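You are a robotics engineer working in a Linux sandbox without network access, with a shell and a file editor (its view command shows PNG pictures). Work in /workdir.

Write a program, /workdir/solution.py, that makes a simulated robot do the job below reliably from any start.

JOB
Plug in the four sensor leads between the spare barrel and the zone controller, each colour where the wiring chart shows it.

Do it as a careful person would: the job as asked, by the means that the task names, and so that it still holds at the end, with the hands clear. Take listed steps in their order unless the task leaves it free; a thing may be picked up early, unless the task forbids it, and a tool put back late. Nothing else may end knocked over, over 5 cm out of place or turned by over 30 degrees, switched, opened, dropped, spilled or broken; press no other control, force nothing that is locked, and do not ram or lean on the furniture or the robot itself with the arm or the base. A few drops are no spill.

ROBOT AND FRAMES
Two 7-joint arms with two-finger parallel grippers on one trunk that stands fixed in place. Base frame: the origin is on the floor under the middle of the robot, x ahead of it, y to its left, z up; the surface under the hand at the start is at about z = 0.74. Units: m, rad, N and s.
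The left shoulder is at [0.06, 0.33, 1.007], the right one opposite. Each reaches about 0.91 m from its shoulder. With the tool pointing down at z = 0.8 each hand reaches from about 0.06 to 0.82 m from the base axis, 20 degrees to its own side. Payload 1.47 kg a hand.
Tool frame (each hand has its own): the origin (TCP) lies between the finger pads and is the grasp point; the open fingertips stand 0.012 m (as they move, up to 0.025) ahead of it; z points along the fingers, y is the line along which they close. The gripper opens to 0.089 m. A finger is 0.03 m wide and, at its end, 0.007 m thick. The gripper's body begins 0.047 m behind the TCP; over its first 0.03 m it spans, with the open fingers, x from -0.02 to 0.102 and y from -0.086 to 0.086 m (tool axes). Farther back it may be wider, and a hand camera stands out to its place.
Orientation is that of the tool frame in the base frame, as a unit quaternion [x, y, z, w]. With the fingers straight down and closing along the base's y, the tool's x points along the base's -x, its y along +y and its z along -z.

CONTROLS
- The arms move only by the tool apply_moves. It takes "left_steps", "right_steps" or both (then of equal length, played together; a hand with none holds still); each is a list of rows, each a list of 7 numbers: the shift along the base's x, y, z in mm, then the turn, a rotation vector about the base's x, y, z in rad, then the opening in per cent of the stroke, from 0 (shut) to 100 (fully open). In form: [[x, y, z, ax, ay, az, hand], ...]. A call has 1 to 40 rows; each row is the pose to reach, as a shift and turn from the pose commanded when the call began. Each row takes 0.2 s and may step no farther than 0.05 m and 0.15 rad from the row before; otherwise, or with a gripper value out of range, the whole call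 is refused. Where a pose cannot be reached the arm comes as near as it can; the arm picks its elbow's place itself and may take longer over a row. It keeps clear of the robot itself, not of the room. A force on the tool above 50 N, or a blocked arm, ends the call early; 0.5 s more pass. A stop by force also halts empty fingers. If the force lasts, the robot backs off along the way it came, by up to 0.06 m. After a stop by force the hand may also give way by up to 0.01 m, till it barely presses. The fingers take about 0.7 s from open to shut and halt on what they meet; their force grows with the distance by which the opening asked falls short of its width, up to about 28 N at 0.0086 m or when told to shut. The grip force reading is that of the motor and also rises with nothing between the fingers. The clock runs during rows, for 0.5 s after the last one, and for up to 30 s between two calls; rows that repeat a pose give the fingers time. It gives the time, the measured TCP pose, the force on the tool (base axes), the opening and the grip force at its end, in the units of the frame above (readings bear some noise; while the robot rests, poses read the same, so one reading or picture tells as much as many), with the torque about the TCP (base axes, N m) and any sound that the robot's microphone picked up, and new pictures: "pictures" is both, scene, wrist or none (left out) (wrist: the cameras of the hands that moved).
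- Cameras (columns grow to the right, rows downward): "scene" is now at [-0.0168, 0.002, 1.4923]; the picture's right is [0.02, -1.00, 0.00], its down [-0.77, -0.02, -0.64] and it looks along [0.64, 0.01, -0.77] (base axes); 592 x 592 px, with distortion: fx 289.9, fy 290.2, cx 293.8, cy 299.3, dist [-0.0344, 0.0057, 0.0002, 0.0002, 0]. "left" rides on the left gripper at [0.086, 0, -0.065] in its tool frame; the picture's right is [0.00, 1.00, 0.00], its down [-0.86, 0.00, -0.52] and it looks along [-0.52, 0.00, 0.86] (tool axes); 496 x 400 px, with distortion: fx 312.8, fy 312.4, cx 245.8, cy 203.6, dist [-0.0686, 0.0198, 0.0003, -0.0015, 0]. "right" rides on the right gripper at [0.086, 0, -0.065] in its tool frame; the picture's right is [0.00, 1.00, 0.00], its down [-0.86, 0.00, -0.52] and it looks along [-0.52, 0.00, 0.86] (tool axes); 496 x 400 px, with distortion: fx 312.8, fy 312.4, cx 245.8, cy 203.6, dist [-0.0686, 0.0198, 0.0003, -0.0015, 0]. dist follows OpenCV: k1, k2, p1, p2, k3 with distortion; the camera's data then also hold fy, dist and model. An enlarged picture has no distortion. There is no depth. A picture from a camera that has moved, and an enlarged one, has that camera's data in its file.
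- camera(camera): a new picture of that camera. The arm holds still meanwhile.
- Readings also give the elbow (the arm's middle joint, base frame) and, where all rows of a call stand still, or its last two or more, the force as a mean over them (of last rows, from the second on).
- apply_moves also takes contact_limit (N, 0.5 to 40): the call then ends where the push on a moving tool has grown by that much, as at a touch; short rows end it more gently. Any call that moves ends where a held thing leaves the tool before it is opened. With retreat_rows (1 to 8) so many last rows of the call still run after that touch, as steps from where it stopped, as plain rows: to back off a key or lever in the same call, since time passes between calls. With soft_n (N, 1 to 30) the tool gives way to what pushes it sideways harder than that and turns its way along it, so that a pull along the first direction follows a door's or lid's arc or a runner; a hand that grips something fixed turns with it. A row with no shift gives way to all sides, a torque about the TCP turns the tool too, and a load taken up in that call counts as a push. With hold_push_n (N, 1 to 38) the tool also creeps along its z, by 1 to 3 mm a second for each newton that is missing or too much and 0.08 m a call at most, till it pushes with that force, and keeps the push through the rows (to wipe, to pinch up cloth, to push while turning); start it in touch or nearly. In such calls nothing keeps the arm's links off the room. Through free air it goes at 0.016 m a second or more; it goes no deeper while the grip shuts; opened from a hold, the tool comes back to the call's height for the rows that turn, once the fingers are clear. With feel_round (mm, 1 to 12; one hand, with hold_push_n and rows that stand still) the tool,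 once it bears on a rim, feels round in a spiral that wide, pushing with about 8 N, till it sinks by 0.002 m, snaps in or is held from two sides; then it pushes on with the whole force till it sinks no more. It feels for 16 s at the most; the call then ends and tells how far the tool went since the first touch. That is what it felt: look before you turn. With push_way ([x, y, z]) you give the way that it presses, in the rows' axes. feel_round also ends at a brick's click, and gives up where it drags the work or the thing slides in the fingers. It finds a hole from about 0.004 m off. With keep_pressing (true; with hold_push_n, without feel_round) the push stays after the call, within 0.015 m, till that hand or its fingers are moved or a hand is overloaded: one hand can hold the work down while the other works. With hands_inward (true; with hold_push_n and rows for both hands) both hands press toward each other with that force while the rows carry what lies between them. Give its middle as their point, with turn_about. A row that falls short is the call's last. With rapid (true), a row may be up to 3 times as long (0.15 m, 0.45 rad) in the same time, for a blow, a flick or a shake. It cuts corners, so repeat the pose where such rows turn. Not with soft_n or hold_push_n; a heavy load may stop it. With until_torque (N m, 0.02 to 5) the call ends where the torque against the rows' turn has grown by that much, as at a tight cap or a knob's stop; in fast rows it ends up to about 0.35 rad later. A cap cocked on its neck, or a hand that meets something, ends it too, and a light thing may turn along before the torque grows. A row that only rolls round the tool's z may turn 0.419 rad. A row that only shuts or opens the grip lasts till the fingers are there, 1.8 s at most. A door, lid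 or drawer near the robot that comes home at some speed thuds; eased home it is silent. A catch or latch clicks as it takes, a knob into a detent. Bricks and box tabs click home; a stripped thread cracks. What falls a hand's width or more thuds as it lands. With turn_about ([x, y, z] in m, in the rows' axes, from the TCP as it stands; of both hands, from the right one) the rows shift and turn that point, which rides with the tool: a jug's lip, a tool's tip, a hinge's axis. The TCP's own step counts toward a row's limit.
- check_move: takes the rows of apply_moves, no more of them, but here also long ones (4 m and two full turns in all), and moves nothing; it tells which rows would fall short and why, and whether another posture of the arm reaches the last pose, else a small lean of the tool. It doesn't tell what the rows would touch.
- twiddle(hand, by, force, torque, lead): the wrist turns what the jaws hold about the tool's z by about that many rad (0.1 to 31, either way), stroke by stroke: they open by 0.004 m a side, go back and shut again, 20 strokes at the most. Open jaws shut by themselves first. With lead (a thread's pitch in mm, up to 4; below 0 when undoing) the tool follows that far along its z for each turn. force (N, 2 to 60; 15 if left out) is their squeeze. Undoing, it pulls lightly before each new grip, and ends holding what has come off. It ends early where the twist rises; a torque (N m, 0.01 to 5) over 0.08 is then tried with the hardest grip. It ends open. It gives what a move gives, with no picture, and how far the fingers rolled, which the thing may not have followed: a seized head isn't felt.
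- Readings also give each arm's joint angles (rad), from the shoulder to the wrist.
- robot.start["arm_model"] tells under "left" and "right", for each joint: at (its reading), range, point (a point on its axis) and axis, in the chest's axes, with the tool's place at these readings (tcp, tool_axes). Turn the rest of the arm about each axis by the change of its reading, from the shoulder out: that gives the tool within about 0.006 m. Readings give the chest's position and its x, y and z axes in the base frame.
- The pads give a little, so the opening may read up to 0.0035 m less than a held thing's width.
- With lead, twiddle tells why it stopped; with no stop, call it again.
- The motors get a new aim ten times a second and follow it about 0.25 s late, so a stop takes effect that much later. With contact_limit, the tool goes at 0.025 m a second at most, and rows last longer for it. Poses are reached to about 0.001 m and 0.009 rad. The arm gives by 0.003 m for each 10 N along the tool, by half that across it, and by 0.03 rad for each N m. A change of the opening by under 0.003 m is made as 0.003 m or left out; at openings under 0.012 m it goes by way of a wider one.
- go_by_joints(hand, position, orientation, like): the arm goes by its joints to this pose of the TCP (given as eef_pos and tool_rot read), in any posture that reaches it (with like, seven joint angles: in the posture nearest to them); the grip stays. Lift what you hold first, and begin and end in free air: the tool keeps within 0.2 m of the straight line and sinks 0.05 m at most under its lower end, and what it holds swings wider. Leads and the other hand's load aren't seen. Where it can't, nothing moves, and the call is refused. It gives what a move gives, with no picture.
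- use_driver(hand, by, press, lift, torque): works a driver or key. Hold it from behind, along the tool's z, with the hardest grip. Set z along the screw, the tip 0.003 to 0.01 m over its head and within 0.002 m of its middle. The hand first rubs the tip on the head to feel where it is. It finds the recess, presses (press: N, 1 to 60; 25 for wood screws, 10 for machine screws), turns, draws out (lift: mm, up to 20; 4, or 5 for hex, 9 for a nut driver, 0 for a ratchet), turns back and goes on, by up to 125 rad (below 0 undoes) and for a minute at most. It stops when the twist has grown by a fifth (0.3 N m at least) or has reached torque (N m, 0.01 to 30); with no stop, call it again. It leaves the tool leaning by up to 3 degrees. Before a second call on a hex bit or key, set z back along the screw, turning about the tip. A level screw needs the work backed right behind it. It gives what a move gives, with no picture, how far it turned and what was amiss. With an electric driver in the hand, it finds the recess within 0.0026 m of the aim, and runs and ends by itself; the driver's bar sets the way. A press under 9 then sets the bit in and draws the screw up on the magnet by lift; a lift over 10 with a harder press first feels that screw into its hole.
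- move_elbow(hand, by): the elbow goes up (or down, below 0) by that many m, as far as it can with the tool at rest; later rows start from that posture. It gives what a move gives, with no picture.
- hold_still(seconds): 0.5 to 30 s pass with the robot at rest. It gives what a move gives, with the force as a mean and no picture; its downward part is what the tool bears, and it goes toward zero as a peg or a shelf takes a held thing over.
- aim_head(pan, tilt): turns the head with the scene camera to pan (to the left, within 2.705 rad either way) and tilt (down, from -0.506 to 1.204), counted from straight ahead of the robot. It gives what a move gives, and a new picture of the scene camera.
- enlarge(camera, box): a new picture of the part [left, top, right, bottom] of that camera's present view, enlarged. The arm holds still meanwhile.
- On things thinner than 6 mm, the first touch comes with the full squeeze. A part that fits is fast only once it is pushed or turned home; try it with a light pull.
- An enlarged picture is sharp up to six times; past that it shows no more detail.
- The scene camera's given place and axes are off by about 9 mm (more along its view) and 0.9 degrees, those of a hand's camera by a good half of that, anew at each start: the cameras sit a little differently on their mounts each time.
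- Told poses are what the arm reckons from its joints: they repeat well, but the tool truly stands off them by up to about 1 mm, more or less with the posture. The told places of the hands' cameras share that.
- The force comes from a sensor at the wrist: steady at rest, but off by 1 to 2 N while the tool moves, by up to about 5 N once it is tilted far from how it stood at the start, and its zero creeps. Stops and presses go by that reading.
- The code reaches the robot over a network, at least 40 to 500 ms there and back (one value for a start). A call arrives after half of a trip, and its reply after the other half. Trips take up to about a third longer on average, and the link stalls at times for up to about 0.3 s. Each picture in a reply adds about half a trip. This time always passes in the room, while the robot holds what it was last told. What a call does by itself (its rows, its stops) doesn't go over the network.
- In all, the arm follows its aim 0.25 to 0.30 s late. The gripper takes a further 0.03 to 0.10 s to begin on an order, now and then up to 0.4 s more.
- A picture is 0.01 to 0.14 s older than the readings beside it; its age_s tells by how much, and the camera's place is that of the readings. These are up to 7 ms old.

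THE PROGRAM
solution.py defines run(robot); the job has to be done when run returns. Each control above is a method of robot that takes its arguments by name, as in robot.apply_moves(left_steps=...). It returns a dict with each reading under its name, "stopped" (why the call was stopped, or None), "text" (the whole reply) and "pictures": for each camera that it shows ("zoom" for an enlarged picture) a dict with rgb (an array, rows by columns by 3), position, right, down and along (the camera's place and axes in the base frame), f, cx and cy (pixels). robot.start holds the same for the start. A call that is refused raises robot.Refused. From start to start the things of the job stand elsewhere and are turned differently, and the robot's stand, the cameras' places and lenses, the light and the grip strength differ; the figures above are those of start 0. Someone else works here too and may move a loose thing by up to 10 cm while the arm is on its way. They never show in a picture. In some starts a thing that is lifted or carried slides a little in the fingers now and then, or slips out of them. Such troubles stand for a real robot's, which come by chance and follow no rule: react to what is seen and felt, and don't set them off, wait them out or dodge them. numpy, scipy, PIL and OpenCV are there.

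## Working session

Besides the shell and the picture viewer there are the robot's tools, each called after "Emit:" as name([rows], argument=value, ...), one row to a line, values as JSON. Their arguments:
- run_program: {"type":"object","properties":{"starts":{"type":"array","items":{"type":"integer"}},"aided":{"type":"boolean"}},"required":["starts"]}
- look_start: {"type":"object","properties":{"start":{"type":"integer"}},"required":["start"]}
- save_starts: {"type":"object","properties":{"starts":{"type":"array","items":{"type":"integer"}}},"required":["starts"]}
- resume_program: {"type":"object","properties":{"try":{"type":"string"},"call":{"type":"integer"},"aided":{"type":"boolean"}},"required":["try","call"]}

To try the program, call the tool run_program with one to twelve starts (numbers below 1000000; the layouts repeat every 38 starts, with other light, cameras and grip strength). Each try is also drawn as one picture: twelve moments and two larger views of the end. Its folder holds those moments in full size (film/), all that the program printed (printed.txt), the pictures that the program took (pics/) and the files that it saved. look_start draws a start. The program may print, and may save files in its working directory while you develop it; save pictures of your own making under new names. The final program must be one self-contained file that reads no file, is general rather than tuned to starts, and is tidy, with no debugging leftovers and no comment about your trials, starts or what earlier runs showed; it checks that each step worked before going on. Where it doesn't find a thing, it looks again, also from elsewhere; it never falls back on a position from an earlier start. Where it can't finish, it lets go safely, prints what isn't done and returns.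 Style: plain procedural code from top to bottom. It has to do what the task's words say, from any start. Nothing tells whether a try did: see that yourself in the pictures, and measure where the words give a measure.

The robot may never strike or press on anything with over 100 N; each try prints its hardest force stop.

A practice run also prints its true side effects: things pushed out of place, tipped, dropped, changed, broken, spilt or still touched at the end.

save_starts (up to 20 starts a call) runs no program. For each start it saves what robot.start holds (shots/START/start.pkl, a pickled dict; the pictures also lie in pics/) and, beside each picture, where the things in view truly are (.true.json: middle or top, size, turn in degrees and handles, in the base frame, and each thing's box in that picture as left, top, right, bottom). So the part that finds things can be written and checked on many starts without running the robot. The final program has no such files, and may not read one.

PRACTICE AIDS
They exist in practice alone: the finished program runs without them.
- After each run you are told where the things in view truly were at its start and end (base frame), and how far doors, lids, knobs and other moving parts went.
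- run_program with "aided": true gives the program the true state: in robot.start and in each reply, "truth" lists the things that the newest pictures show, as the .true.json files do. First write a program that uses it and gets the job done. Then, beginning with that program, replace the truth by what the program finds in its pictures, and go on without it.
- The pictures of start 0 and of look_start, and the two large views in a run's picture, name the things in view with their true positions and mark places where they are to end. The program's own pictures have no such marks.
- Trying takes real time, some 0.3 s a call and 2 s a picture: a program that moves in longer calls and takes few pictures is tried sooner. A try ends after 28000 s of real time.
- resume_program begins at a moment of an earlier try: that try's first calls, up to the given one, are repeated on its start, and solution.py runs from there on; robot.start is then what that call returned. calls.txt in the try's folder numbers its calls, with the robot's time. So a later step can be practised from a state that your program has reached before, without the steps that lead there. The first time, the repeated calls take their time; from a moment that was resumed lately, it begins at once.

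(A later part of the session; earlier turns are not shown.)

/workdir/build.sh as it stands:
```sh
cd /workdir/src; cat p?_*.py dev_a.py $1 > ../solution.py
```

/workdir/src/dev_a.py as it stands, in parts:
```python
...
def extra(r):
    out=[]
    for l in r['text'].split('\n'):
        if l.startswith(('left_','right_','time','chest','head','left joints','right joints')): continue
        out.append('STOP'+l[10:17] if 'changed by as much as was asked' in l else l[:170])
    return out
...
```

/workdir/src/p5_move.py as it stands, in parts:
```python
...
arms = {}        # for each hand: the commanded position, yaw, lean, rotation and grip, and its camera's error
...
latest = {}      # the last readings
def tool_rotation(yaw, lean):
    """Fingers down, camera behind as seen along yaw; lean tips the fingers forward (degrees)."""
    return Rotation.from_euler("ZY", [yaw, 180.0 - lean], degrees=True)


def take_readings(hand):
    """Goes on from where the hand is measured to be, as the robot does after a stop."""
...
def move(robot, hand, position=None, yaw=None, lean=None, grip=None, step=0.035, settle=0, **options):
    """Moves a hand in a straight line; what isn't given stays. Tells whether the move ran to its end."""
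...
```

```bash
cd /workdir; cut -c1-230 runs/014_start14/log.txt | head -50
```

```text
0 call 16 white controller right insert [4.64e-01 2.70e-02 6.20e+01] None ['Ib0.60', 'Sb0.51', 'Ic0.30', 'Sc0.51', 'Ibinf', 'Sb0.49', 'Icinf', 'Sc0.59']
    23 r  [0.4664, 0.0266, 0.767] [60.1 -6.2 -0.1] o 0.0129
    28 r  [0.5118, -0.1244, 0.7987] [ 0.1 -6.2 -0.1] o 0.0129
    29 r cont12 [0.5288, -0.1253, 0.7986] [-0.1 -5.8 -0.3] o 0.0129 STOP row 23
    30 r cont20 [0.5301, -0.1255, 0.7974] [-0.1 -5.5 -0.1] o 0.0129 STOP row 12
    31 r cont28 [0.5344, -0.1253, 0.7957] [-0.2 -4.  -0.3] o 0.0129 STOP row 18
    32 r cont35 [0.5414, -0.1258, 0.7921] [-0.4 -4.8  0.2] o 0.0129 stops so far: 1, the hardest at 62 N stopped in row 23 (right hand): the force on the tool passed its limit at 62 N (the readings are from after the stop); the co
    33 r  [0.5129, -0.124, 0.7985] [-0.3 -5.5 -0.1] o 0.0129 stops so far: 1, the hardest at 62 N
    34 r cont3 [0.5322, -0.1238, 0.7978] [-0.3 -5.8 -0.1] o 0.0129 stops so far: 1, the hardest at 62 N STOP row 20
    35 r hold10 feel5 [0.5406, -0.1254, 0.7927] [-0.3 -3.7 -0.7] o 0.0129 the right tool went since the first touch: [0.0083, -0.0019, -0.0049] stops so far: 1, the hardest at 62 N stopped in row 2 (right hand): it sank and bears 
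    36 r cont12 [0.5409, -0.1256, 0.7926] [-0.3 -3.8 -0.1] o 0.0129 stops so far: 1, the hardest at 62 N STOP row 7 
    37 r cont20 [0.5409, -0.1255, 0.7924] [-0.3 -3.9 -0.1] o 0.0129 stops so far: 1, the hardest at 62 N STOP row 8 
    38 r cont28 [0.5408, -0.1257, 0.792] [-0.4 -3.9  0.4] o 0.0129 stops so far: 1, the hardest at 62 N STOP row 10
    39 r cont35 [0.5413, -0.1252, 0.7911] [-0.8 -4.4  0.1] o 0.0129 stops so far: 2, the hardest at 62 N stopped in row 13 (right hand): the force on the tool passed its limit at 57 N (the readings are from after the stop); the co
    40 r  [0.513, -0.1246, 0.7976] [ 0.2 -5.8  0.1] o 0.0129 stops so far: 2, the hardest at 62 N
    41 r cont3 [0.5327, -0.125, 0.7979] [ 0.2 -5.8  0.1] o 0.0129 stops so far: 2, the hardest at 62 N
    42 r hold10 feel9 [0.5405, -0.1256, 0.7914] [ 0.  -3.8 -0.6] o 0.0129 the right tool went since the first touch: [0.0076, -0.001, -0.0054] stops so far: 2, the hardest at 62 N stopped in row 2 (right hand): it sank and bears a
    43 r cont12 [0.5405, -0.1257, 0.7914] [ 0.  -3.8 -0.1] o 0.0129 stops so far: 2, the hardest at 62 N STOP row 5 
    44 r cont20 [0.5407, -0.1257, 0.7911] [ 0.  -3.9 -0.1] o 0.0129 stops so far: 2, the hardest at 62 N STOP row 8 
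    45 r cont28 [0.5405, -0.1255, 0.7906] [-0.2 -4.   0.4] o 0.0129 stops so far: 2, the hardest at 62 N STOP row 11
    46 r cont35 [0.5412, -0.1253, 0.7898] [-0.6 -4.7  0.1] o 0.0123 stops so far: 3, the hardest at 62 N stopped in row 13 (right hand): the force on the tool passed its limit at 56 N (the readings are from after the stop); the co
    47 r  [0.5004, -0.1245, 0.7987] [ 0.  -5.5 -0.3] o 0.0123 stops so far: 3, the hardest at 62 N
  FAILED plug_in
    48 r cont6 [0.5, -0.1243, 0.8499] [ 0.1 -5.4 -0.4] o 0.0123 stops so far: 3, the hardest at 62 N
    49 r cont6 [0.4835, -0.0473, 0.85] [-153.2   -5.8   -0.2] o 0.0129 stops so far: 3, the hardest at 62 N
    50 r cont6 [0.4667, 0.0265, 0.8497] [60.2 -5.6 -0.2] o 0.0129 stops so far: 3, the hardest at 62 N
    51 r cont6 [0.4671, 0.0266, 0.7894] [60.3 -5.6 -0.1] o 0.0123 stops so far: 3, the hardest at 62 N
    52 r cont3 [0.4672, 0.0268, 0.7702] [60.3 -5.6 -0.1] o 0.0123 stops so far: 3, the hardest at 62 N
    53 r  [0.4672, 0.0268, 0.7703] [60.3 -5.6 -0.1] o 0.0228 stops so far: 3, the hardest at 62 N
    54 r  [0.4671, 0.0263, 0.8496] [60.2 -5.7 -0.3] o 0.0225 stops so far: 3, the hardest at 62 N
    55 r  [0.4368, 0.0267, 0.8896] [60.2 -5.7 -0.3] o 0.0225 stops so far: 3, the hardest at 62 N
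    56 r  [0.367, -0.2223, 0.9718] [-146.3   -2.9   -0.4] o 0.0225 stops so far: 3, the hardest at 62 N
    57 r  [0.3001, -0.4601, 1.0496] [0.3 0.2 0. ] o 0.0225 stops so far: 3, the hardest at 62 N
1 call 59 white barrel left shift [ 4.9100e-01 -5.1000e-02  6.5809e+01] [ 0.393 -0.108 45.   ] ['Ibinf', 'Sb0.53', 'Icinf', 'Sc0.56', 'Ibinf', 'Sb0.54', 'Icinf', 'Sc0.57']
    60 l  [0.49, -0.0515, 0.8502] [65.8  0.2  0.1] o 0.0219 stops so far: 3, the hardest at 62 N
    62 l  [0.4878, -0.0587, 0.8505] [56.6  0.1  0.1] o 0.0219 stops so far: 3, the hardest at 62 N
    63 l cont6 [0.487, -0.0589, 0.7857] [56.6  0.1  0.2] o 0.0219 stops so far: 3, the hardest at 62 N
    64 l cont3 [0.4881, -0.0596, 0.7678] [56.6  0.2  0.1] o 0.0219 stops so far: 3, the hardest at 62 N STOP row 15
    65 l  [0.4881, -0.0596, 0.768] [56.6  0.2  0.1] o 0.0033 stops so far: 3, the hardest at 62 N
    66 l cont6 [0.4879, -0.0596, 0.8499] [56.6  0.2  0.1] o 0.0033 stops so far: 3, the hardest at 62 N
    67 l cont6 [0.3925, -0.1086, 0.8498] [45.2  0.1 -0.2] o 0.0033 stops so far: 3, the hardest at 62 N
    68 l cont6 [0.3932, -0.1082, 0.788] [45.2  0.1 -0.2] o 0.0033 stops so far: 3, the hardest at 62 N
    69 l cont3 [0.3929, -0.1081, 0.7684] [45.2  0.1 -0.2] o 0.0033 stops so far: 3, the hardest at 62 N
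    70 l  [0.3929, -0.108, 0.7684] [45.2  0.1 -0.2] o 0.0225 stops so far: 3, the hardest at 62 N
    71 l  [0.3924, -0.1083, 0.8498] [45.2  0.2 -0.3] o 0.0225 stops so far: 3, the hardest at 62 N
    72 l  [0.3626, -0.1078, 0.8897] [45.3  0.1 -0.3] o 0.0225 stops so far: 3, the hardest at 62 N
    73 l  [0.2988, 0.4609, 1.0491] [ 0.1  0.  -0.1] o 0.0225 stops so far: 3, the hardest at 62 N
2 call 75 white barrel left insert [ 4.91e-01 -9.00e-03  5.70e+01] None ['Ib0.60', 'Sb0.56', 'Ic0.30', 'Sc0.51', 'Ib0.00', 'Sb0.42', 'Ic0.90', 'Sc0.43']
    76 l  [0.4915, -0.0091, 0.8497] [56.9 -5.8 -0. ] o 0.0225 stops so far: 3, the hardest at 62 N
  FAILED look_closely
```

View /workdir/runs/014_start14/maps.png

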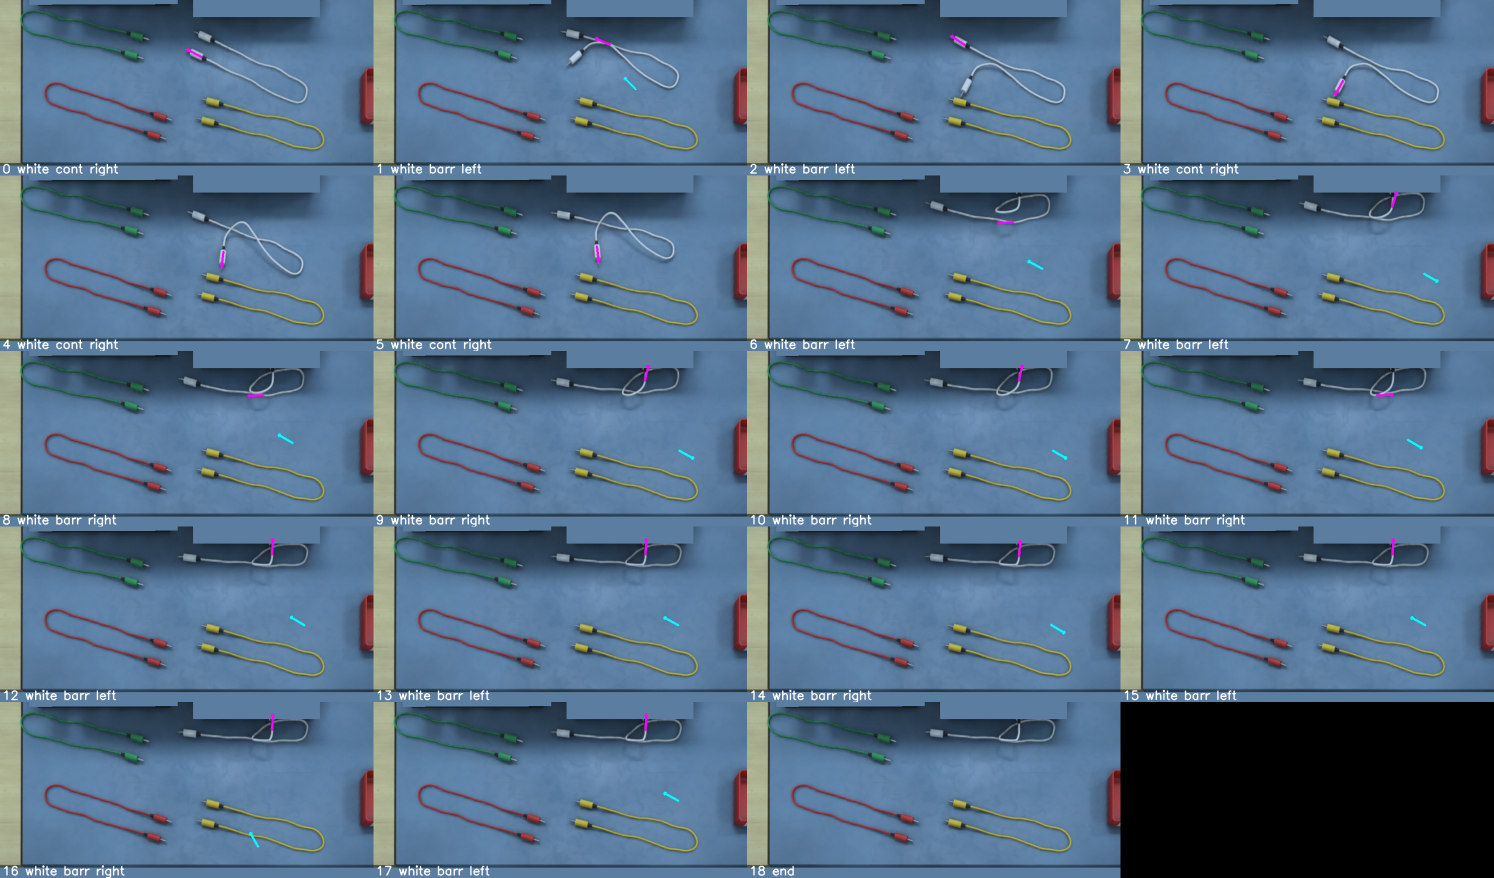

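```bash
cd /workdir; f(){ sed -e 's/stops so far: [0-9]*, the hardest at [0-9]* N//' -e 's/(the readings.*//' $1 | grep -E "call|STOP|FAILED|snap|feel|stopped|reach|thud|joints" | cut -c1-190; }; f runs/014_start19/log.txt | head -42; echo; f runs/014_start5/log.txt | head -14; echo; f runs/014_start2/log.txt | head -8; echo; f runs/014_start14/log.txt | grep -A6 "^5 call"
```

```text
0 call 16 white barrel left insert [ 0.393 -0.105 93.   ] None ['Ib0.00', 'Sb0.45', 'Ic0.90', 'Sc0.51', 'Ib0.60', 'Sb0.46', 'Ic0.30', 'Sc0.53']
    27 l cont12 [0.4828, 0.0936, 0.8221] [-0.  -5.6  0.1] o 0.0129 STOP row 25
    28 l cont20 [0.4874, 0.0934, 0.822] [-0.2 -5.6  0.4] o 0.0129 heard: snap STOP row 15
1 call 34 white controller right shift [ 3.12000e-01 -7.40000e-02  1.08802e+02] [ 3.75e-01 -8.00e-02  1.05e+02] ['Ic4.79', 'Sc0.41']
    40 r cont3 [0.3126, -0.0743, 0.7651] [111.3  -0.    0.2] o 0.0216 STOP row 15
2 call 52 white controller left shift [ 3.12000e-01 -2.70000e-02  3.19486e+02] [ 3.85e-01 -2.80e-02  3.15e+02] ['Ic0.70', 'Sc0.44']
    67 by joints left []
3 call 69 white controller right insert [3.19e-01 2.40e-02 1.12e+02] None ['Ic0.00', 'Sc0.40']
    82 r cont12 [0.4794, -0.1762, 0.7974] [ 0.  -5.6  0. ] o 0.0129 STOP row 23
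    83 r cont20 [0.4806, -0.176, 0.7971] [ 0.1 -5.  -0.5] o 0.0129 STOP row 11
    84 r cont28 [0.4843, -0.1764, 0.796] [ 0.3 -3.8  0.3] o 0.0129 STOP row 18
    85 r cont35 [0.4907, -0.1763, 0.7928] [ 0.3 -4.1 -0. ] o 0.0129  stopped in row 23 (right hand): the force on the tool passed its limit at 59 N 
    87 r cont3 [0.4817, -0.1756, 0.7978] [ 0.3 -5.8  0.1] o 0.0129  STOP row 20
    88 r hold10 feel5 [0.4895, -0.1757, 0.7931] [ 0.  -3.9 -1.1] o 0.0129 the right tool went since the first touch: [0.0078, -0.0002, -0.0052]  stopped in row 2 (right hand): it sank and be
    89 r cont12 [0.4898, -0.176, 0.7931] [-0.1 -3.9 -0.1] o 0.0129  STOP row 7 
    90 r cont20 [0.4905, -0.1761, 0.7929] [-0.  -3.7  0.1] o 0.0129  STOP row 9 
    91 r cont28 [0.4906, -0.176, 0.7919] [-0.1 -3.8  0.1] o 0.0129  STOP row 13
    92 r cont35 [0.4905, -0.1759, 0.7917] [-0.1 -3.7 -0.1] o 0.0129  stopped in row 10 (right hand): the force on the tool passed its limit at 50 N 
    95 r hold10 feel9 [0.4875, -0.176, 0.7913] [ 0.1 -5.2 -0.3] o 0.0129 the right tool went since the first touch: [0.0049, -0.0008, -0.0068] 
    96 r cont12 [0.4895, -0.1761, 0.7915] [-0.1 -4.8  0.2] o 0.0129  STOP row 9 
    97 r cont20 [0.4895, -0.1759, 0.7914] [-0.1 -4.9 -0.3] o 0.0129  STOP row 10
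    98 r cont28 [0.492, -0.1761, 0.7908] [ 0.1 -4.9 -0.1] o 0.0129  STOP row 15
    99 r cont35 [0.4925, -0.1759, 0.7906] [-0.4 -5.6  0.1] o 0.0129  stopped in row 11 (right hand): the force on the tool passed its limit at 50 N 
  FAILED plug_in
4 call 112 white controller right insert [3.17e-01 1.80e-02 1.16e+02] None ['Ic0.00', 'Sc0.40']
    125 r cont12 [0.4793, -0.1761, 0.7971] [ 0.4 -5.6 -0.1] o 0.0129  STOP row 22
    126 r cont20 [0.48, -0.1763, 0.7967] [ 0.2 -5.  -0.1] o 0.0129  STOP row 11
    127 r cont28 [0.4837, -0.1762, 0.7953] [ 0.4 -3.8 -0.2] o 0.0129  STOP row 18
    128 r cont35 [0.4893, -0.1762, 0.7931] [ 0.4 -3.4 -0.4] o 0.0129  STOP row 24
    130 r cont3 [0.4794, -0.1757, 0.7994] [ 0.4 -6.7  0.2] o 0.0129  STOP row 19
    131 r hold10 feel5 [0.4885, -0.1761, 0.7939] [ 0.3 -3.6 -0.9] o 0.0129 the right tool went since the first touch: [0.0089, -0.0003, -0.0053]  stopped in row 2 (right hand): it sank and b
    132 r cont12 [0.4889, -0.1763, 0.7941] [ 0.2 -3.2 -0. ] o 0.0129  STOP row 7 
    133 r cont20 [0.4898, -0.1761, 0.794] [ 0.2 -3.4 -0.4] o 0.0129  STOP row 11
    134 r cont28 [0.49, -0.1763, 0.7933] [ 0.2 -3.3  0.2] o 0.0129  STOP row 11
    135 r cont35 [0.4907, -0.1762, 0.7919] [-0.1 -4.   0.1] o 0.0129  stopped in row 15 (right hand): the force on the tool passed its limit at 55 N 
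    137 r cont3 [0.482, -0.1756, 0.7977] [ 0.5 -5.8  0.1] o 0.0129  STOP row 20
    138 r hold10 feel9 [0.4899, -0.1763, 0.7921] [ 0.4 -3.8 -0.7] o 0.0129 the right tool went since the first touch: [0.0077, -0.0006, -0.0047]  stopped in row 2 (right hand): it sank and b
    139 r cont12 [0.4899, -0.1764, 0.7921] [ 0.4 -3.8 -0.2] o 0.0129  STOP row 7 
    140 r cont20 [0.4905, -0.1763, 0.7918] [ 0.3 -3.9 -0.1] o 0.0129  STOP row 10
    141 r cont28 [0.4904, -0.1764, 0.7914] [ 0.2 -4.   0.5] o 0.0129  stopped in row 12 (right hand): the force on the tool passed its limit at 50 N 
    142 r cont35 [0.4903, -0.1762, 0.7913] [ 0.3 -4.  -0.1] o 0.0129  stopped in row 11 (right hand): the force on the tool passed its limit at 50 N 
  FAILED plug_in

0 call 16 white barrel left shift [ 0.589 -0.075 65.268] [ 5.32e-01 -3.30e-02  6.00e+01] ['Ibinf', 'Sb0.42', 'Icinf', 'Sc0.47', 'Ibinf', 'Sb1.12', 'Icinf', 'Sc1.12']
1 call 32 white controller right insert [5.49e-01 1.00e-03 5.70e+01] None ['Ib0.62', 'Sb0.52', 'Ic0.32', 'Sc0.52', 'Ibinf', 'Sb0.50', 'Icinf', 'Sc0.65']
    45 r cont12 [0.6366, -0.1754, 0.7989] [ 0.2 -5.7 -0.2] o 0.0129 heard: snap STOP row 29
    50 by joints right []
2 call 52 white barrel right shift [ 6.09000e-01 -1.54000e-01  3.38666e+02] [  0.567  -0.19  105.   ] ['Sb4.94']
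    59 r cont3 [0.613, -0.1493, 0.7894] [-11.5   0.3  -0. ] o 0.0229 STOP row 2 
  FAILED take
3 call 65 white barrel None insert None None ['Ibinf']
4 call 67 white barrel None insert None None ['Ibinf']
5 call 69 white barrel None insert None None ['Ibinf']
6 call 71 white barrel None insert None None ['Ibinf']
7 call 73 white barrel None insert None None ['Ibinf']
8 call 75 white barrel None insert None None ['Ibinf']
9 call 77 white barrel None insert None None ['Ibinf']

0 call 16 white controller right insert [  0.496  -0.212 123.   ] None ['Ibinf', 'Sb0.46', 'Ic0.30', 'Sc0.56', 'Ibinf', 'Sb0.68', 'Icinf', 'Sc0.77']
    29 r cont12 [0.578, -0.2259, 0.7959] [ 0.  -5.2 -0.3] o 0.0127 STOP row 24
    30 r cont20 [0.5802, -0.2259, 0.7964] [-0.  -4.8  0.2] o 0.0127 STOP row 13
    31 r cont28 [0.5873, -0.226, 0.7963] [-0.1 -4.1 -0.1] o 0.0127 heard: snap STOP row 21
    36 by joints right []
1 call 38 white barrel left shift [ 5.05000e-01 -1.59000e-01  3.47266e+02] [ 0.37  -0.243 90.   ] ['Ibinf', 'Sb2.35']
  FAILED look_closely
  FAILED take

5 call 167 white controller right insert [ 4.34e-01 -2.20e-02 -1.75e+02] None ['Ib0.60', 'Sb0.61', 'Ic0.00', 'Sc0.48', 'Ibinf', 'Sb0.44', 'Icinf', 'Sc0.53']
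    180 r cont12 [0.5296, -0.1258, 0.8009] [ 0.2 -5.7 -0. ] o 0.0129  STOP row 23
    181 r cont20 [0.5313, -0.1257, 0.8008] [-0.  -5.3  0.1] o 0.0129  STOP row 11
    182 r cont28 [0.5415, -0.1255, 0.7987] [ 0.2 -4.  -0.6] o 0.0129 heard: snap  STOP row 25
6 call 188 white barrel left shift [ 0.486 -0.117 90.548] [ 0.383 -0.182 60.   ] ['Ibinf', 'Sb0.75']
    192 l cont6 [0.4941, -0.12, 0.7963] [91.   0.1 -0.2] o 0.0225  STOP row 4 
  FAILED take
```

```bash
cd /workdir; cat > src/dev_c.py <<'E'
def run(robot):
    latest.update(robot.start); h='right'
    arms[h]={'yaw':0.0,'grip':0,'error':np.zeros(6)}; take_readings(h)
    move(robot,h,arms[h]['position']+[0.013,0,0],step=0.002,settle=2)
    for k in range(22):
        move(robot,h,arms[h]['position']+[0.001,0,0],step=0.002,settle=2,pictures='wrist')
        t=[x for x in latest['truth'] if x['name']=='white sensor plug' and x['centre'][2]>.76]
        print(round(arms[h]['position'][0],4),latest[h+'_eef_pos'],np.round((Rotation.from_quat(latest[h+'_tool_rot'])*tool_rotation(0,0).inv()).as_euler('ZYX',degrees=True),1),latest[h+'_contact_force'],latest[h+'_ft_torque'][1],t and (t[0]['centre'],t[0].get('tilt')),*extra(latest))
        if abs(latest[h+'_contact_force'][0])>36 or 'snap' in latest['text']: break
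    print(t)
E
./build.sh dev_c.py
```

```text
(no output)
```

Emit:
resume_program(try="014_start14", call=28, aided=true)

```text
start 14: the program ran to its end; ended at 102 s after 23 calls; force stops 0; side effects: sensor lead white a is still touched; picture: runs/015_start14/film.png
truly, at the start (base frame, m): red sensor lead middle [0.36, 0.262, 0.743]; red sensor plug middle [0.294, 0.128, 0.746], turned 103.0 degrees; red sensor plug middle [0.335, 0.114, 0.746], turned 159.0 degrees; yellow sensor lead middle [0.311, -0.136, 0.743]; yellow sensor plug middle [0.326, 0.012, 0.746], turned 162.0 degrees; yellow sensor plug middle [0.369, 0.002, 0.746], turned 161.0 degrees; green sensor lead middle [0.529, 0.315, 0.743]; green sensor plug middle [0.471, 0.178, 0.746], turned -9.0 degrees; green sensor plug middle [0.513, 0.165, 0.746], turned 35.0 degrees; white sensor lead middle [0.432, -0.105, 0.743]; white sensor plug middle [0.474, 0.038, 0.746], turned 144.0 degrees; white sensor plug middle [0.513, 0.019, 0.746], turned -9.0 degrees; red scrap tray middle [0.375, -0.382, 0.755], turned -90.0 degrees
truly, at the end (base frame, m): red sensor lead middle [0.36, 0.262, 0.743]; red sensor plug middle [0.294, 0.128, 0.746], turned 103.0 degrees; red sensor plug middle [0.335, 0.114, 0.746], turned 159.0 degrees; yellow sensor lead middle [0.311, -0.136, 0.743]; yellow sensor plug middle [0.326, 0.012, 0.746], turned 162.0 degrees; yellow sensor plug middle [0.369, 0.002, 0.746], turned 161.0 degrees; green sensor lead middle [0.529, 0.315, 0.743]; green sensor plug middle [0.471, 0.178, 0.746], turned -9.0 degrees; green sensor plug middle [0.513, 0.165, 0.746], turned 35.0 degrees; white sensor lead middle [0.541, -0.132, 0.755]; white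 sensor plug middle [0.543, -0.125, 0.777], turned -39.0 degrees; white sensor plug middle [0.526, 0.026, 0.747], turned -168.0 degrees; red scrap tray middle [0.375, -0.382, 0.755], turned -90.0 degrees; empty spool middle [0.848, -0.119, 0.791], turned -90.0 degrees; empty spool middle [0.848, -0.218, 0.963], turned 93.0 degrees; empty spool middle [0.848, 0.08, 0.791], turned -90.0 degrees
0.5259 [0.5244, -0.1253, 0.7985] [-0.1 -5.8  0.1] [-4.4, -2.2, 2.6] 0.0 ([0.538, -0.125, 0.778], 90)
0.5269 [0.5245, -0.1253, 0.7985] [-0.1 -5.8  0.1] [-5.1, -2.1, 2.7] -0.01 ([0.538, -0.125, 0.778], 90)
0.5279 [0.5254, -0.1255, 0.7982] [-0.1 -5.8  0.1] [-6.8, -2.3, 3.6] -0.04 ([0.538, -0.125, 0.778], 90)
0.5289 [0.5268, -0.1253, 0.7986] [-0.1 -5.8  0.1] [-6.0, -2.4, 3.3] -0.08 ([0.54, -0.125, 0.778], 90)
0.5299 [0.5278, -0.1254, 0.7983] [-0.1 -5.8  0.1] [-6.0, -2.5, 3.3] -0.05 ([0.541, -0.125, 0.778], 90)
0.5309 [0.528, -0.1254, 0.7983] [-0.1 -5.8  0.1] [-7.2, -3.1, 3.5] -0.05 ([0.541, -0.125, 0.778], 90)
0.5319 [0.5287, -0.1253, 0.7985] [-0.1 -5.7  0. ] [-8.7, -3.3, 4.1] -0.05 ([0.542, -0.125, 0.778], 90)
0.5329 [0.5287, -0.1253, 0.7985] [-0.1 -5.7  0. ] [-9.4, -3.5, 4.9] 0.0 ([0.542, -0.125, 0.778], 90)
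0.5339 [0.5292, -0.1253, 0.7985] [-0.1 -5.6  0. ] [-11.9, -4.1, 5.6] -0.05 ([0.542, -0.125, 0.778], 90)
0.5349 [0.5296, -0.1253, 0.798] [-0.1 -5.5 -0.1] [-12.8, -4.1, 5.9] 0.01 ([0.543, -0.125, 0.778], 91)
0.5359 [0.5298, -0.1253, 0.7977] [-0.1 -5.5 -0.1] [-13.4, -4.4, 5.7] 0.01 ([0.543, -0.125, 0.777], 91)
0.5369 [0.5301, -0.1253, 0.7977] [-0.1 -5.4 -0.1] [-14.0, -4.3, 5.3] 0.11 ([0.543, -0.125, 0.777], 91)
0.5379 [0.53, -0.1254, 0.7977] [-0.1 -5.3 -0.1] [-16.0, -4.8, 6.1] 0.12 ([0.543, -0.125, 0.777], 91)
0.5389 [0.5301, -0.1254, 0.7976] [-0.1 -5.2 -0.2] [-18.3, -5.1, 7.3] 0.17 ([0.543, -0.125, 0.777], 92)
0.5399 [0.5303, -0.1254, 0.7974] [-0.1 -4.9 -0.2] [-20.0, -5.7, 8.3] 0.22 ([0.543, -0.125, 0.777], 92)
0.5409 [0.5307, -0.1254, 0.7969] [-0.1 -4.7 -0.3] [-22.0, -6.0, 9.0] 0.22 ([0.543, -0.125, 0.777], 92)
0.5419 [0.5307, -0.1254, 0.7969] [-0.1 -4.7 -0.3] [-21.6, -6.0, 9.0] 0.28 ([0.543, -0.125, 0.777], 92)
0.5429 [0.5314, -0.1254, 0.7966] [-0.1 -4.6 -0.3] [-23.2, -6.3, 9.5] 0.33 ([0.543, -0.125, 0.777], 93)
0.5439 [0.5321, -0.1256, 0.7966] [ 0.  -4.4 -0.3] [-24.0, -6.3, 8.7] 0.43 ([0.543, -0.125, 0.777], 93)
0.5449 [0.5325, -0.1255, 0.7963] [ 0.  -4.4 -0.3] [-24.3, -6.2, 8.9] 0.42 ([0.543, -0.125, 0.777], 93)
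0.5459 [0.5333, -0.1255, 0.7957] [ 0.  -4.4 -0.3] [-25.6, -6.4, 8.8] 0.37 ([0.543, -0.125, 0.777], 93)
0.5469 [0.5335, -0.1255, 0.7957] [ 0.  -4.2 -0.3] [-26.4, -6.6, 8.3] 0.36 ([0.543, -0.125, 0.777], 93)
[{'name': 'white sensor plug', 'centre': [0.543, -0.125, 0.777], 'size': [0.013, 0.013, 0.052], 'yaw': -39.0, 'tilt': 93, 'foot_top_z': [0.769, 0.785]}]
```

```bash
cd /workdir; cat > src/dev_c.py <<'E'
def run(robot):
    latest.update(robot.start); h='right'
    arms[h]={'yaw':0.0,'grip':0,'error':np.zeros(6)}; take_readings(h)
    move(robot,h,arms[h]['position']+[0.005,0,0],step=0.002,settle=3); F0=np.array(latest[h+'_contact_force']); print(F0)
    move(robot,h,arms[h]['position']+[0.008,0,0],step=0.002,settle=3)
    for k in range(22):
        F=np.array(latest[h+'_contact_force'])-F0
        move(robot,h,arms[h]['position']+[0.0012,F[1]*0.0003,F[2]*0.0003],step=0.004,settle=3,pictures='wrist')
        t=[x for x in latest['truth'] if x['name']=='white sensor plug' and x['centre'][2]>.76]
        print(arms[h]['position'].round(4),latest[h+'_eef_pos'],np.round((Rotation.from_quat(latest[h+'_tool_rot'])*tool_rotation(0,0).inv()).as_euler('ZYX',degrees=True),1),latest[h+'_contact_force'],latest[h+'_ft_torque'][1:],t and (t[0]['centre'][0],t[0].get('tilt')),*extra(latest))
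        if abs(latest[h+'_contact_force'][0])>36 or 'snap' in latest['text']: break
E
./build.sh dev_c.py
```

```text
(no output)
```

Emit:
resume_program(try="014_start14", call=28, aided=true)

```text
start 14: the program ran to its end; ended at 100 s after 18 calls; force stops 0; side effects: sensor lead white a is still touched; picture: runs/016_start14/film.png
truly, at the start (base frame, m): red sensor lead middle [0.36, 0.262, 0.743]; red sensor plug middle [0.294, 0.128, 0.746], turned 103.0 degrees; red sensor plug middle [0.335, 0.114, 0.746], turned 159.0 degrees; yellow sensor lead middle [0.311, -0.136, 0.743]; yellow sensor plug middle [0.326, 0.012, 0.746], turned 162.0 degrees; yellow sensor plug middle [0.369, 0.002, 0.746], turned 161.0 degrees; green sensor lead middle [0.529, 0.315, 0.743]; green sensor plug middle [0.471, 0.178, 0.746], turned -9.0 degrees; green sensor plug middle [0.513, 0.165, 0.746], turned 35.0 degrees; white sensor lead middle [0.432, -0.105, 0.743]; white sensor plug middle [0.474, 0.038, 0.746], turned 144.0 degrees; white sensor plug middle [0.513, 0.019, 0.746], turned -9.0 degrees; red scrap tray middle [0.375, -0.382, 0.755], turned -90.0 degrees
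truly, at the end (base frame, m): red sensor lead middle [0.36, 0.262, 0.743]; red sensor plug middle [0.294, 0.128, 0.746], turned 103.0 degrees; red sensor plug middle [0.335, 0.114, 0.746], turned 159.0 degrees; yellow sensor lead middle [0.311, -0.136, 0.743]; yellow sensor plug middle [0.326, 0.012, 0.746], turned 162.0 degrees; yellow sensor plug middle [0.369, 0.002, 0.746], turned 161.0 degrees; green sensor lead middle [0.529, 0.315, 0.743]; green sensor plug middle [0.471, 0.178, 0.746], turned -9.0 degrees; green sensor plug middle [0.513, 0.165, 0.746], turned 35.0 degrees; white sensor lead middle [0.541, -0.132, 0.755]; white sensor plug middle [0.546, -0.126, 0.779], turned -107.0 degrees; white sensor plug middle [0.526, 0.026, 0.747], turned -168.0 degrees; red scrap tray middle [0.375, -0.382, 0.755], turned -90.0 degrees; empty spool middle [0.848, -0.119, 0.791], turned -90.0 degrees; empty spool middle [0.848, -0.218, 0.963], turned 93.0 degrees; empty spool middle [0.848, 0.08, 0.791], turned -90.0 degrees
[-0.4  0.2  0. ]
[ 0.5261 -0.125   0.7991] [0.5242, -0.1257, 0.7985] [-0.  -5.8  0.2] [-4.6, -1.6, 2.4] [-0.02, -0.04] (0.538, 90)
[ 0.5273 -0.1256  0.7999] [0.5247, -0.1258, 0.7986] [-0.  -5.7  0.2] [-5.2, -1.2, 1.4] [0.05, -0.04] (0.538, 90)
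[ 0.5285 -0.126   0.8003] [0.5254, -0.1256, 0.7986] [-0.  -5.6  0.2] [-6.7, -1.2, 1.9] [0.02, -0.04] (0.539, 90)
[ 0.5297 -0.1264  0.8008] [0.5255, -0.1258, 0.7987] [ 0.2 -5.5  0.3] [-6.2, -0.1, 0.3] [0.09, 0.02] (0.539, 90)
[ 0.5309 -0.1265  0.8009] [0.5273, -0.1259, 0.7989] [ 0.2 -5.5  0.3] [-5.7, 0.2, -0.4] [0.13, 0.03] (0.54, 90)
[ 0.5321 -0.1265  0.8008] [0.5283, -0.1259, 0.7987] [ 0.2 -5.4  0.3] [-6.4, 0.4, 0.2] [0.14, 0.03] (0.541, 90)
[ 0.5333 -0.1264  0.8009] [0.5286, -0.1259, 0.7987] [ 0.2 -5.4  0.2] [-8.2, -0.1, 1.0] [0.14, 0.01] (0.542, 89)
[ 0.5345 -0.1265  0.8012] [0.5288, -0.1259, 0.7987] [ 0.2 -5.3  0.2] [-10.0, -0.6, 1.5] [0.13, 0.0] (0.542, 89)
[ 0.5357 -0.1268  0.8016] [0.5291, -0.1259, 0.7989] [ 0.2 -5.2  0.2] [-11.3, -0.6, 0.8] [0.21, -0.02] (0.542, 89)
[ 0.5369 -0.127   0.8019] [0.5295, -0.1257, 0.7991] [ 0.2 -5.   0.1] [-12.7, -0.7, 1.7] [0.24, -0.03] (0.543, 89)
[ 0.5381 -0.1273  0.8024] [0.5299, -0.1257, 0.7992] [ 0.2 -5.   0.1] [-14.7, -1.1, 2.4] [0.25, -0.04] (0.543, 89)
[ 0.5393 -0.1277  0.8031] [0.53, -0.1258, 0.7993] [ 0.4 -4.8  0.2] [-14.3, 0.1, 0.3] [0.23, 0.01] (0.543, 89)
[ 0.5405 -0.1277  0.8032] [0.5306, -0.1262, 0.7992] [ 0.5 -4.7  0.1] [-17.0, -0.1, 1.7] [0.32, -0.01] (0.543, 89)
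[ 0.5417 -0.1278  0.8037] [0.5306, -0.1262, 0.7993] [ 0.5 -4.6  0.1] [-17.7, -0.2, 2.1] [0.33, -0.01] (0.543, 89)
[ 0.5429 -0.1279  0.8043] [0.5311, -0.1262, 0.7994] [ 0.5 -4.4  0.1] [-19.0, -0.6, 0.8] [0.35, 0.0] (0.544, 89)
[ 0.5441 -0.1281  0.8046] [0.5336, -0.1259, 0.7993] [ 0.5 -4.5  0.1] [-17.3, 0.0, 0.1] [0.29, 0.0] (0.546, 89) heard: snap
```

```bash
cd /workdir
python -c "
import cv2,numpy as np
a=cv2.imread('runs/014_start19/maps.png'); h=a.shape[0]//5
b=cv2.imread('runs/014_start5/maps.png'); c=cv2.imread('runs/014_start2/maps.png')
W=min(a.shape[1],b.shape[1],c.shape[1])
cv2.imwrite('tmp/a.png',np.vstack([a[:h,:W],b[:h,:W],c[:2*h,:W]]))"
```

```text
(no output)
```

View /workdir/tmp/a.png

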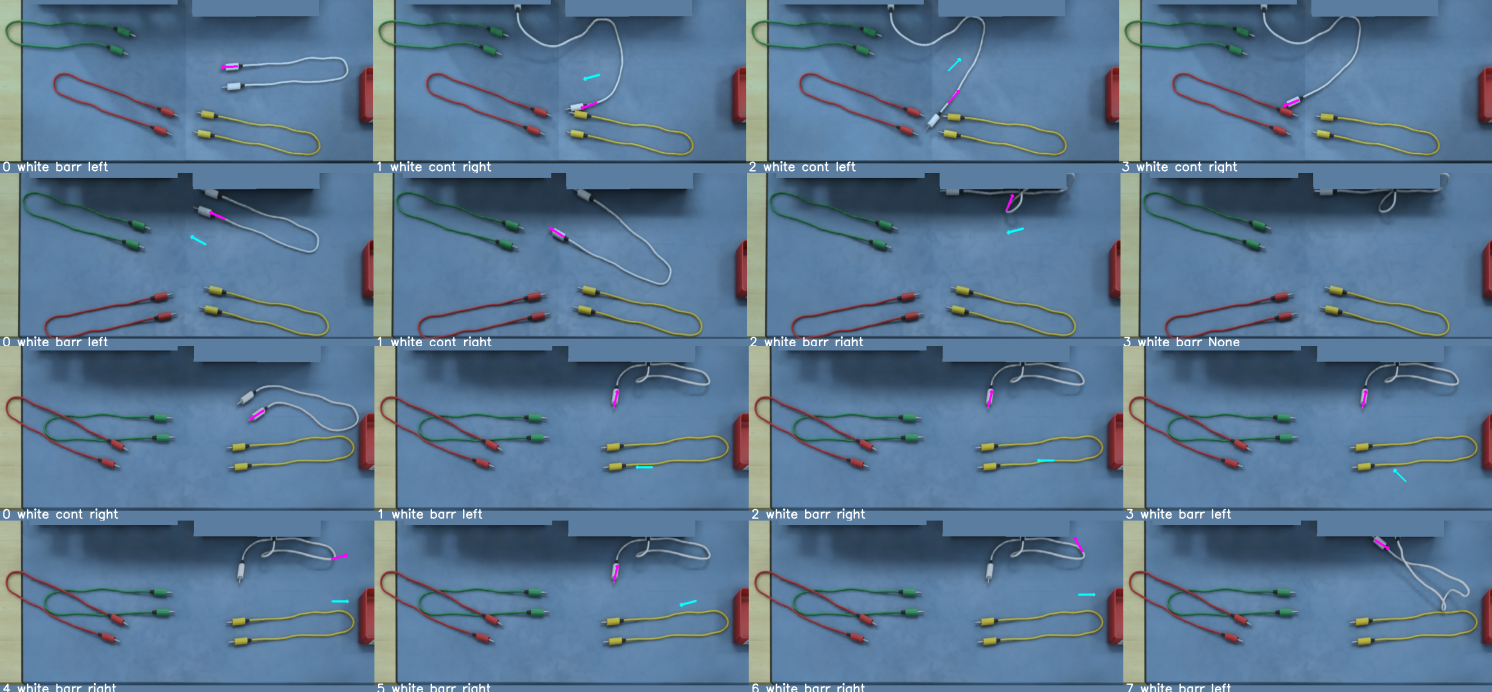

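```bash
cd /workdir; sed -n 20,28p runs/014_start14/calls.txt; cat > src/dev_c.py <<'E'
def topdown(robot,tag):
    v=robot.camera(camera='left')
    z=robot.enlarge(camera='scene',box=[170,200,430,380]); t=[x for x in z['truth'] if x['name']=='white sensor plug']
    print(tag,[x['centre'] for x in t]); IM.append(cv2.resize(z['pictures']['zoom']['rgb'],(390,270)))
IM=[]
def run(robot):
    latest.update(robot.start); h='right'
    arms[h]={'yaw':-300.0,'grip':0,'error':np.zeros(6)}; take_readings(h); p0=arms[h]['position'].copy(); y0=arms[h]['yaw']
    for dx,dy,dz,dyaw in ((0,0,0,0),(-.08,0,0,0),(-.16,0,0,0),(-.16,-.05,0,0),(-.22,-.05,0,0),(-.22,-.05,0,45),(-.22,-.05,0,90),(-.22,-.12,0,90),(-.22,-.05,0,0),(-.22,0.05,0,0),(-.22,0.1,0,0),(-.22,0.2,0,0)):
        ok=move(robot,h,p0+[dx,dy,dz],y0+dyaw,step=.015,settle=3); topdown(robot,(dx,dy,dz,dyaw,ok))
    cv2.imwrite('seq.png',np.vstack([np.hstack(IM[k:k+4]) for k in range(0,12,4)])[...,::-1])
E
./build.sh dev_c.py
```

```text
20 45.9 s apply_moves
21 49.1 s apply_moves
22 52.7 s apply_moves
23 53.7 s apply_moves
24 57.6 s apply_moves
25 62.6 s apply_moves
26 67.5 s apply_moves
27 70.3 s apply_moves
28 71.7 s apply_moves
```

Emit:
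resume_program(try="014_start14", call=24, aided=true)

```text
start 14: the program ran to its end; ended at 91 s after 36 calls; force stops 0; side effects: sensor lead white a is still touched; picture: runs/017_start14/film.png
truly, at the start (base frame, m): red sensor lead middle [0.36, 0.262, 0.743]; red sensor plug middle [0.294, 0.128, 0.746], turned 103.0 degrees; red sensor plug middle [0.335, 0.114, 0.746], turned 159.0 degrees; yellow sensor lead middle [0.311, -0.136, 0.743]; yellow sensor plug middle [0.326, 0.012, 0.746], turned 162.0 degrees; yellow sensor plug middle [0.369, 0.002, 0.746], turned 161.0 degrees; green sensor lead middle [0.529, 0.315, 0.743]; green sensor plug middle [0.471, 0.178, 0.746], turned -9.0 degrees; green sensor plug middle [0.513, 0.165, 0.746], turned 35.0 degrees; white sensor lead middle [0.432, -0.105, 0.743]; white sensor plug middle [0.474, 0.038, 0.746], turned 144.0 degrees; white sensor plug middle [0.513, 0.019, 0.746], turned -9.0 degrees; red scrap tray middle [0.375, -0.382, 0.755], turned -90.0 degrees
truly, at the end (base frame, m): red sensor lead middle [0.36, 0.262, 0.743]; red sensor plug middle [0.294, 0.128, 0.746], turned 103.0 degrees; red sensor plug middle [0.335, 0.114, 0.746], turned 159.0 degrees; green sensor lead middle [0.529, 0.315, 0.743]; green sensor plug middle [0.471, 0.178, 0.746], turned -9.0 degrees; green sensor plug middle [0.513, 0.165, 0.746], turned 35.0 degrees; white sensor lead middle [0.298, 0.046, 0.767]; white sensor plug middle [0.253, 0.238, 0.829], turned -27.0 degrees; white sensor plug middle [0.507, 0.015, 0.747], turned 107.0 degrees; red tape gun middle [0.439, 0.712, 0.769], turned 5.0 degrees
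(0, 0, 0, 0, True) [[0.473, 0.038, 0.829], [0.514, 0.019, 0.747]]
(-0.08, 0, 0, 0, True) [[0.393, 0.038, 0.829], [0.514, 0.019, 0.747]]
(-0.16, 0, 0, 0, True) [[0.313, 0.038, 0.829], [0.514, 0.019, 0.747]]
(-0.16, -0.05, 0, 0, True) [[0.313, -0.012, 0.829], [0.512, 0.018, 0.747]]
(-0.22, -0.05, 0, 0, True) [[0.253, -0.012, 0.829], [0.513, 0.018, 0.747]]
(-0.22, -0.05, 0, 45, True) [[0.243, -0.011, 0.83], [0.512, 0.018, 0.747]]
(-0.22, -0.05, 0, 90, True) [[0.234, -0.017, 0.829], [0.512, 0.018, 0.747]]
(-0.22, -0.12, 0, 90, True) [[0.234, -0.086, 0.829], [0.512, 0.018, 0.747]]
(-0.22, -0.05, 0, 0, True) [[0.252, -0.011, 0.829], [0.512, 0.018, 0.747]]
(-0.22, 0.05, 0, 0, True) [[0.253, 0.088, 0.829], [0.51, 0.016, 0.747]]
(-0.22, 0.1, 0, 0, True) [[0.252, 0.138, 0.829], [0.508, 0.016, 0.747]]
(-0.22, 0.2, 0, 0, True) [[0.253, 0.238, 0.829], [0.507, 0.015, 0.747]]
```

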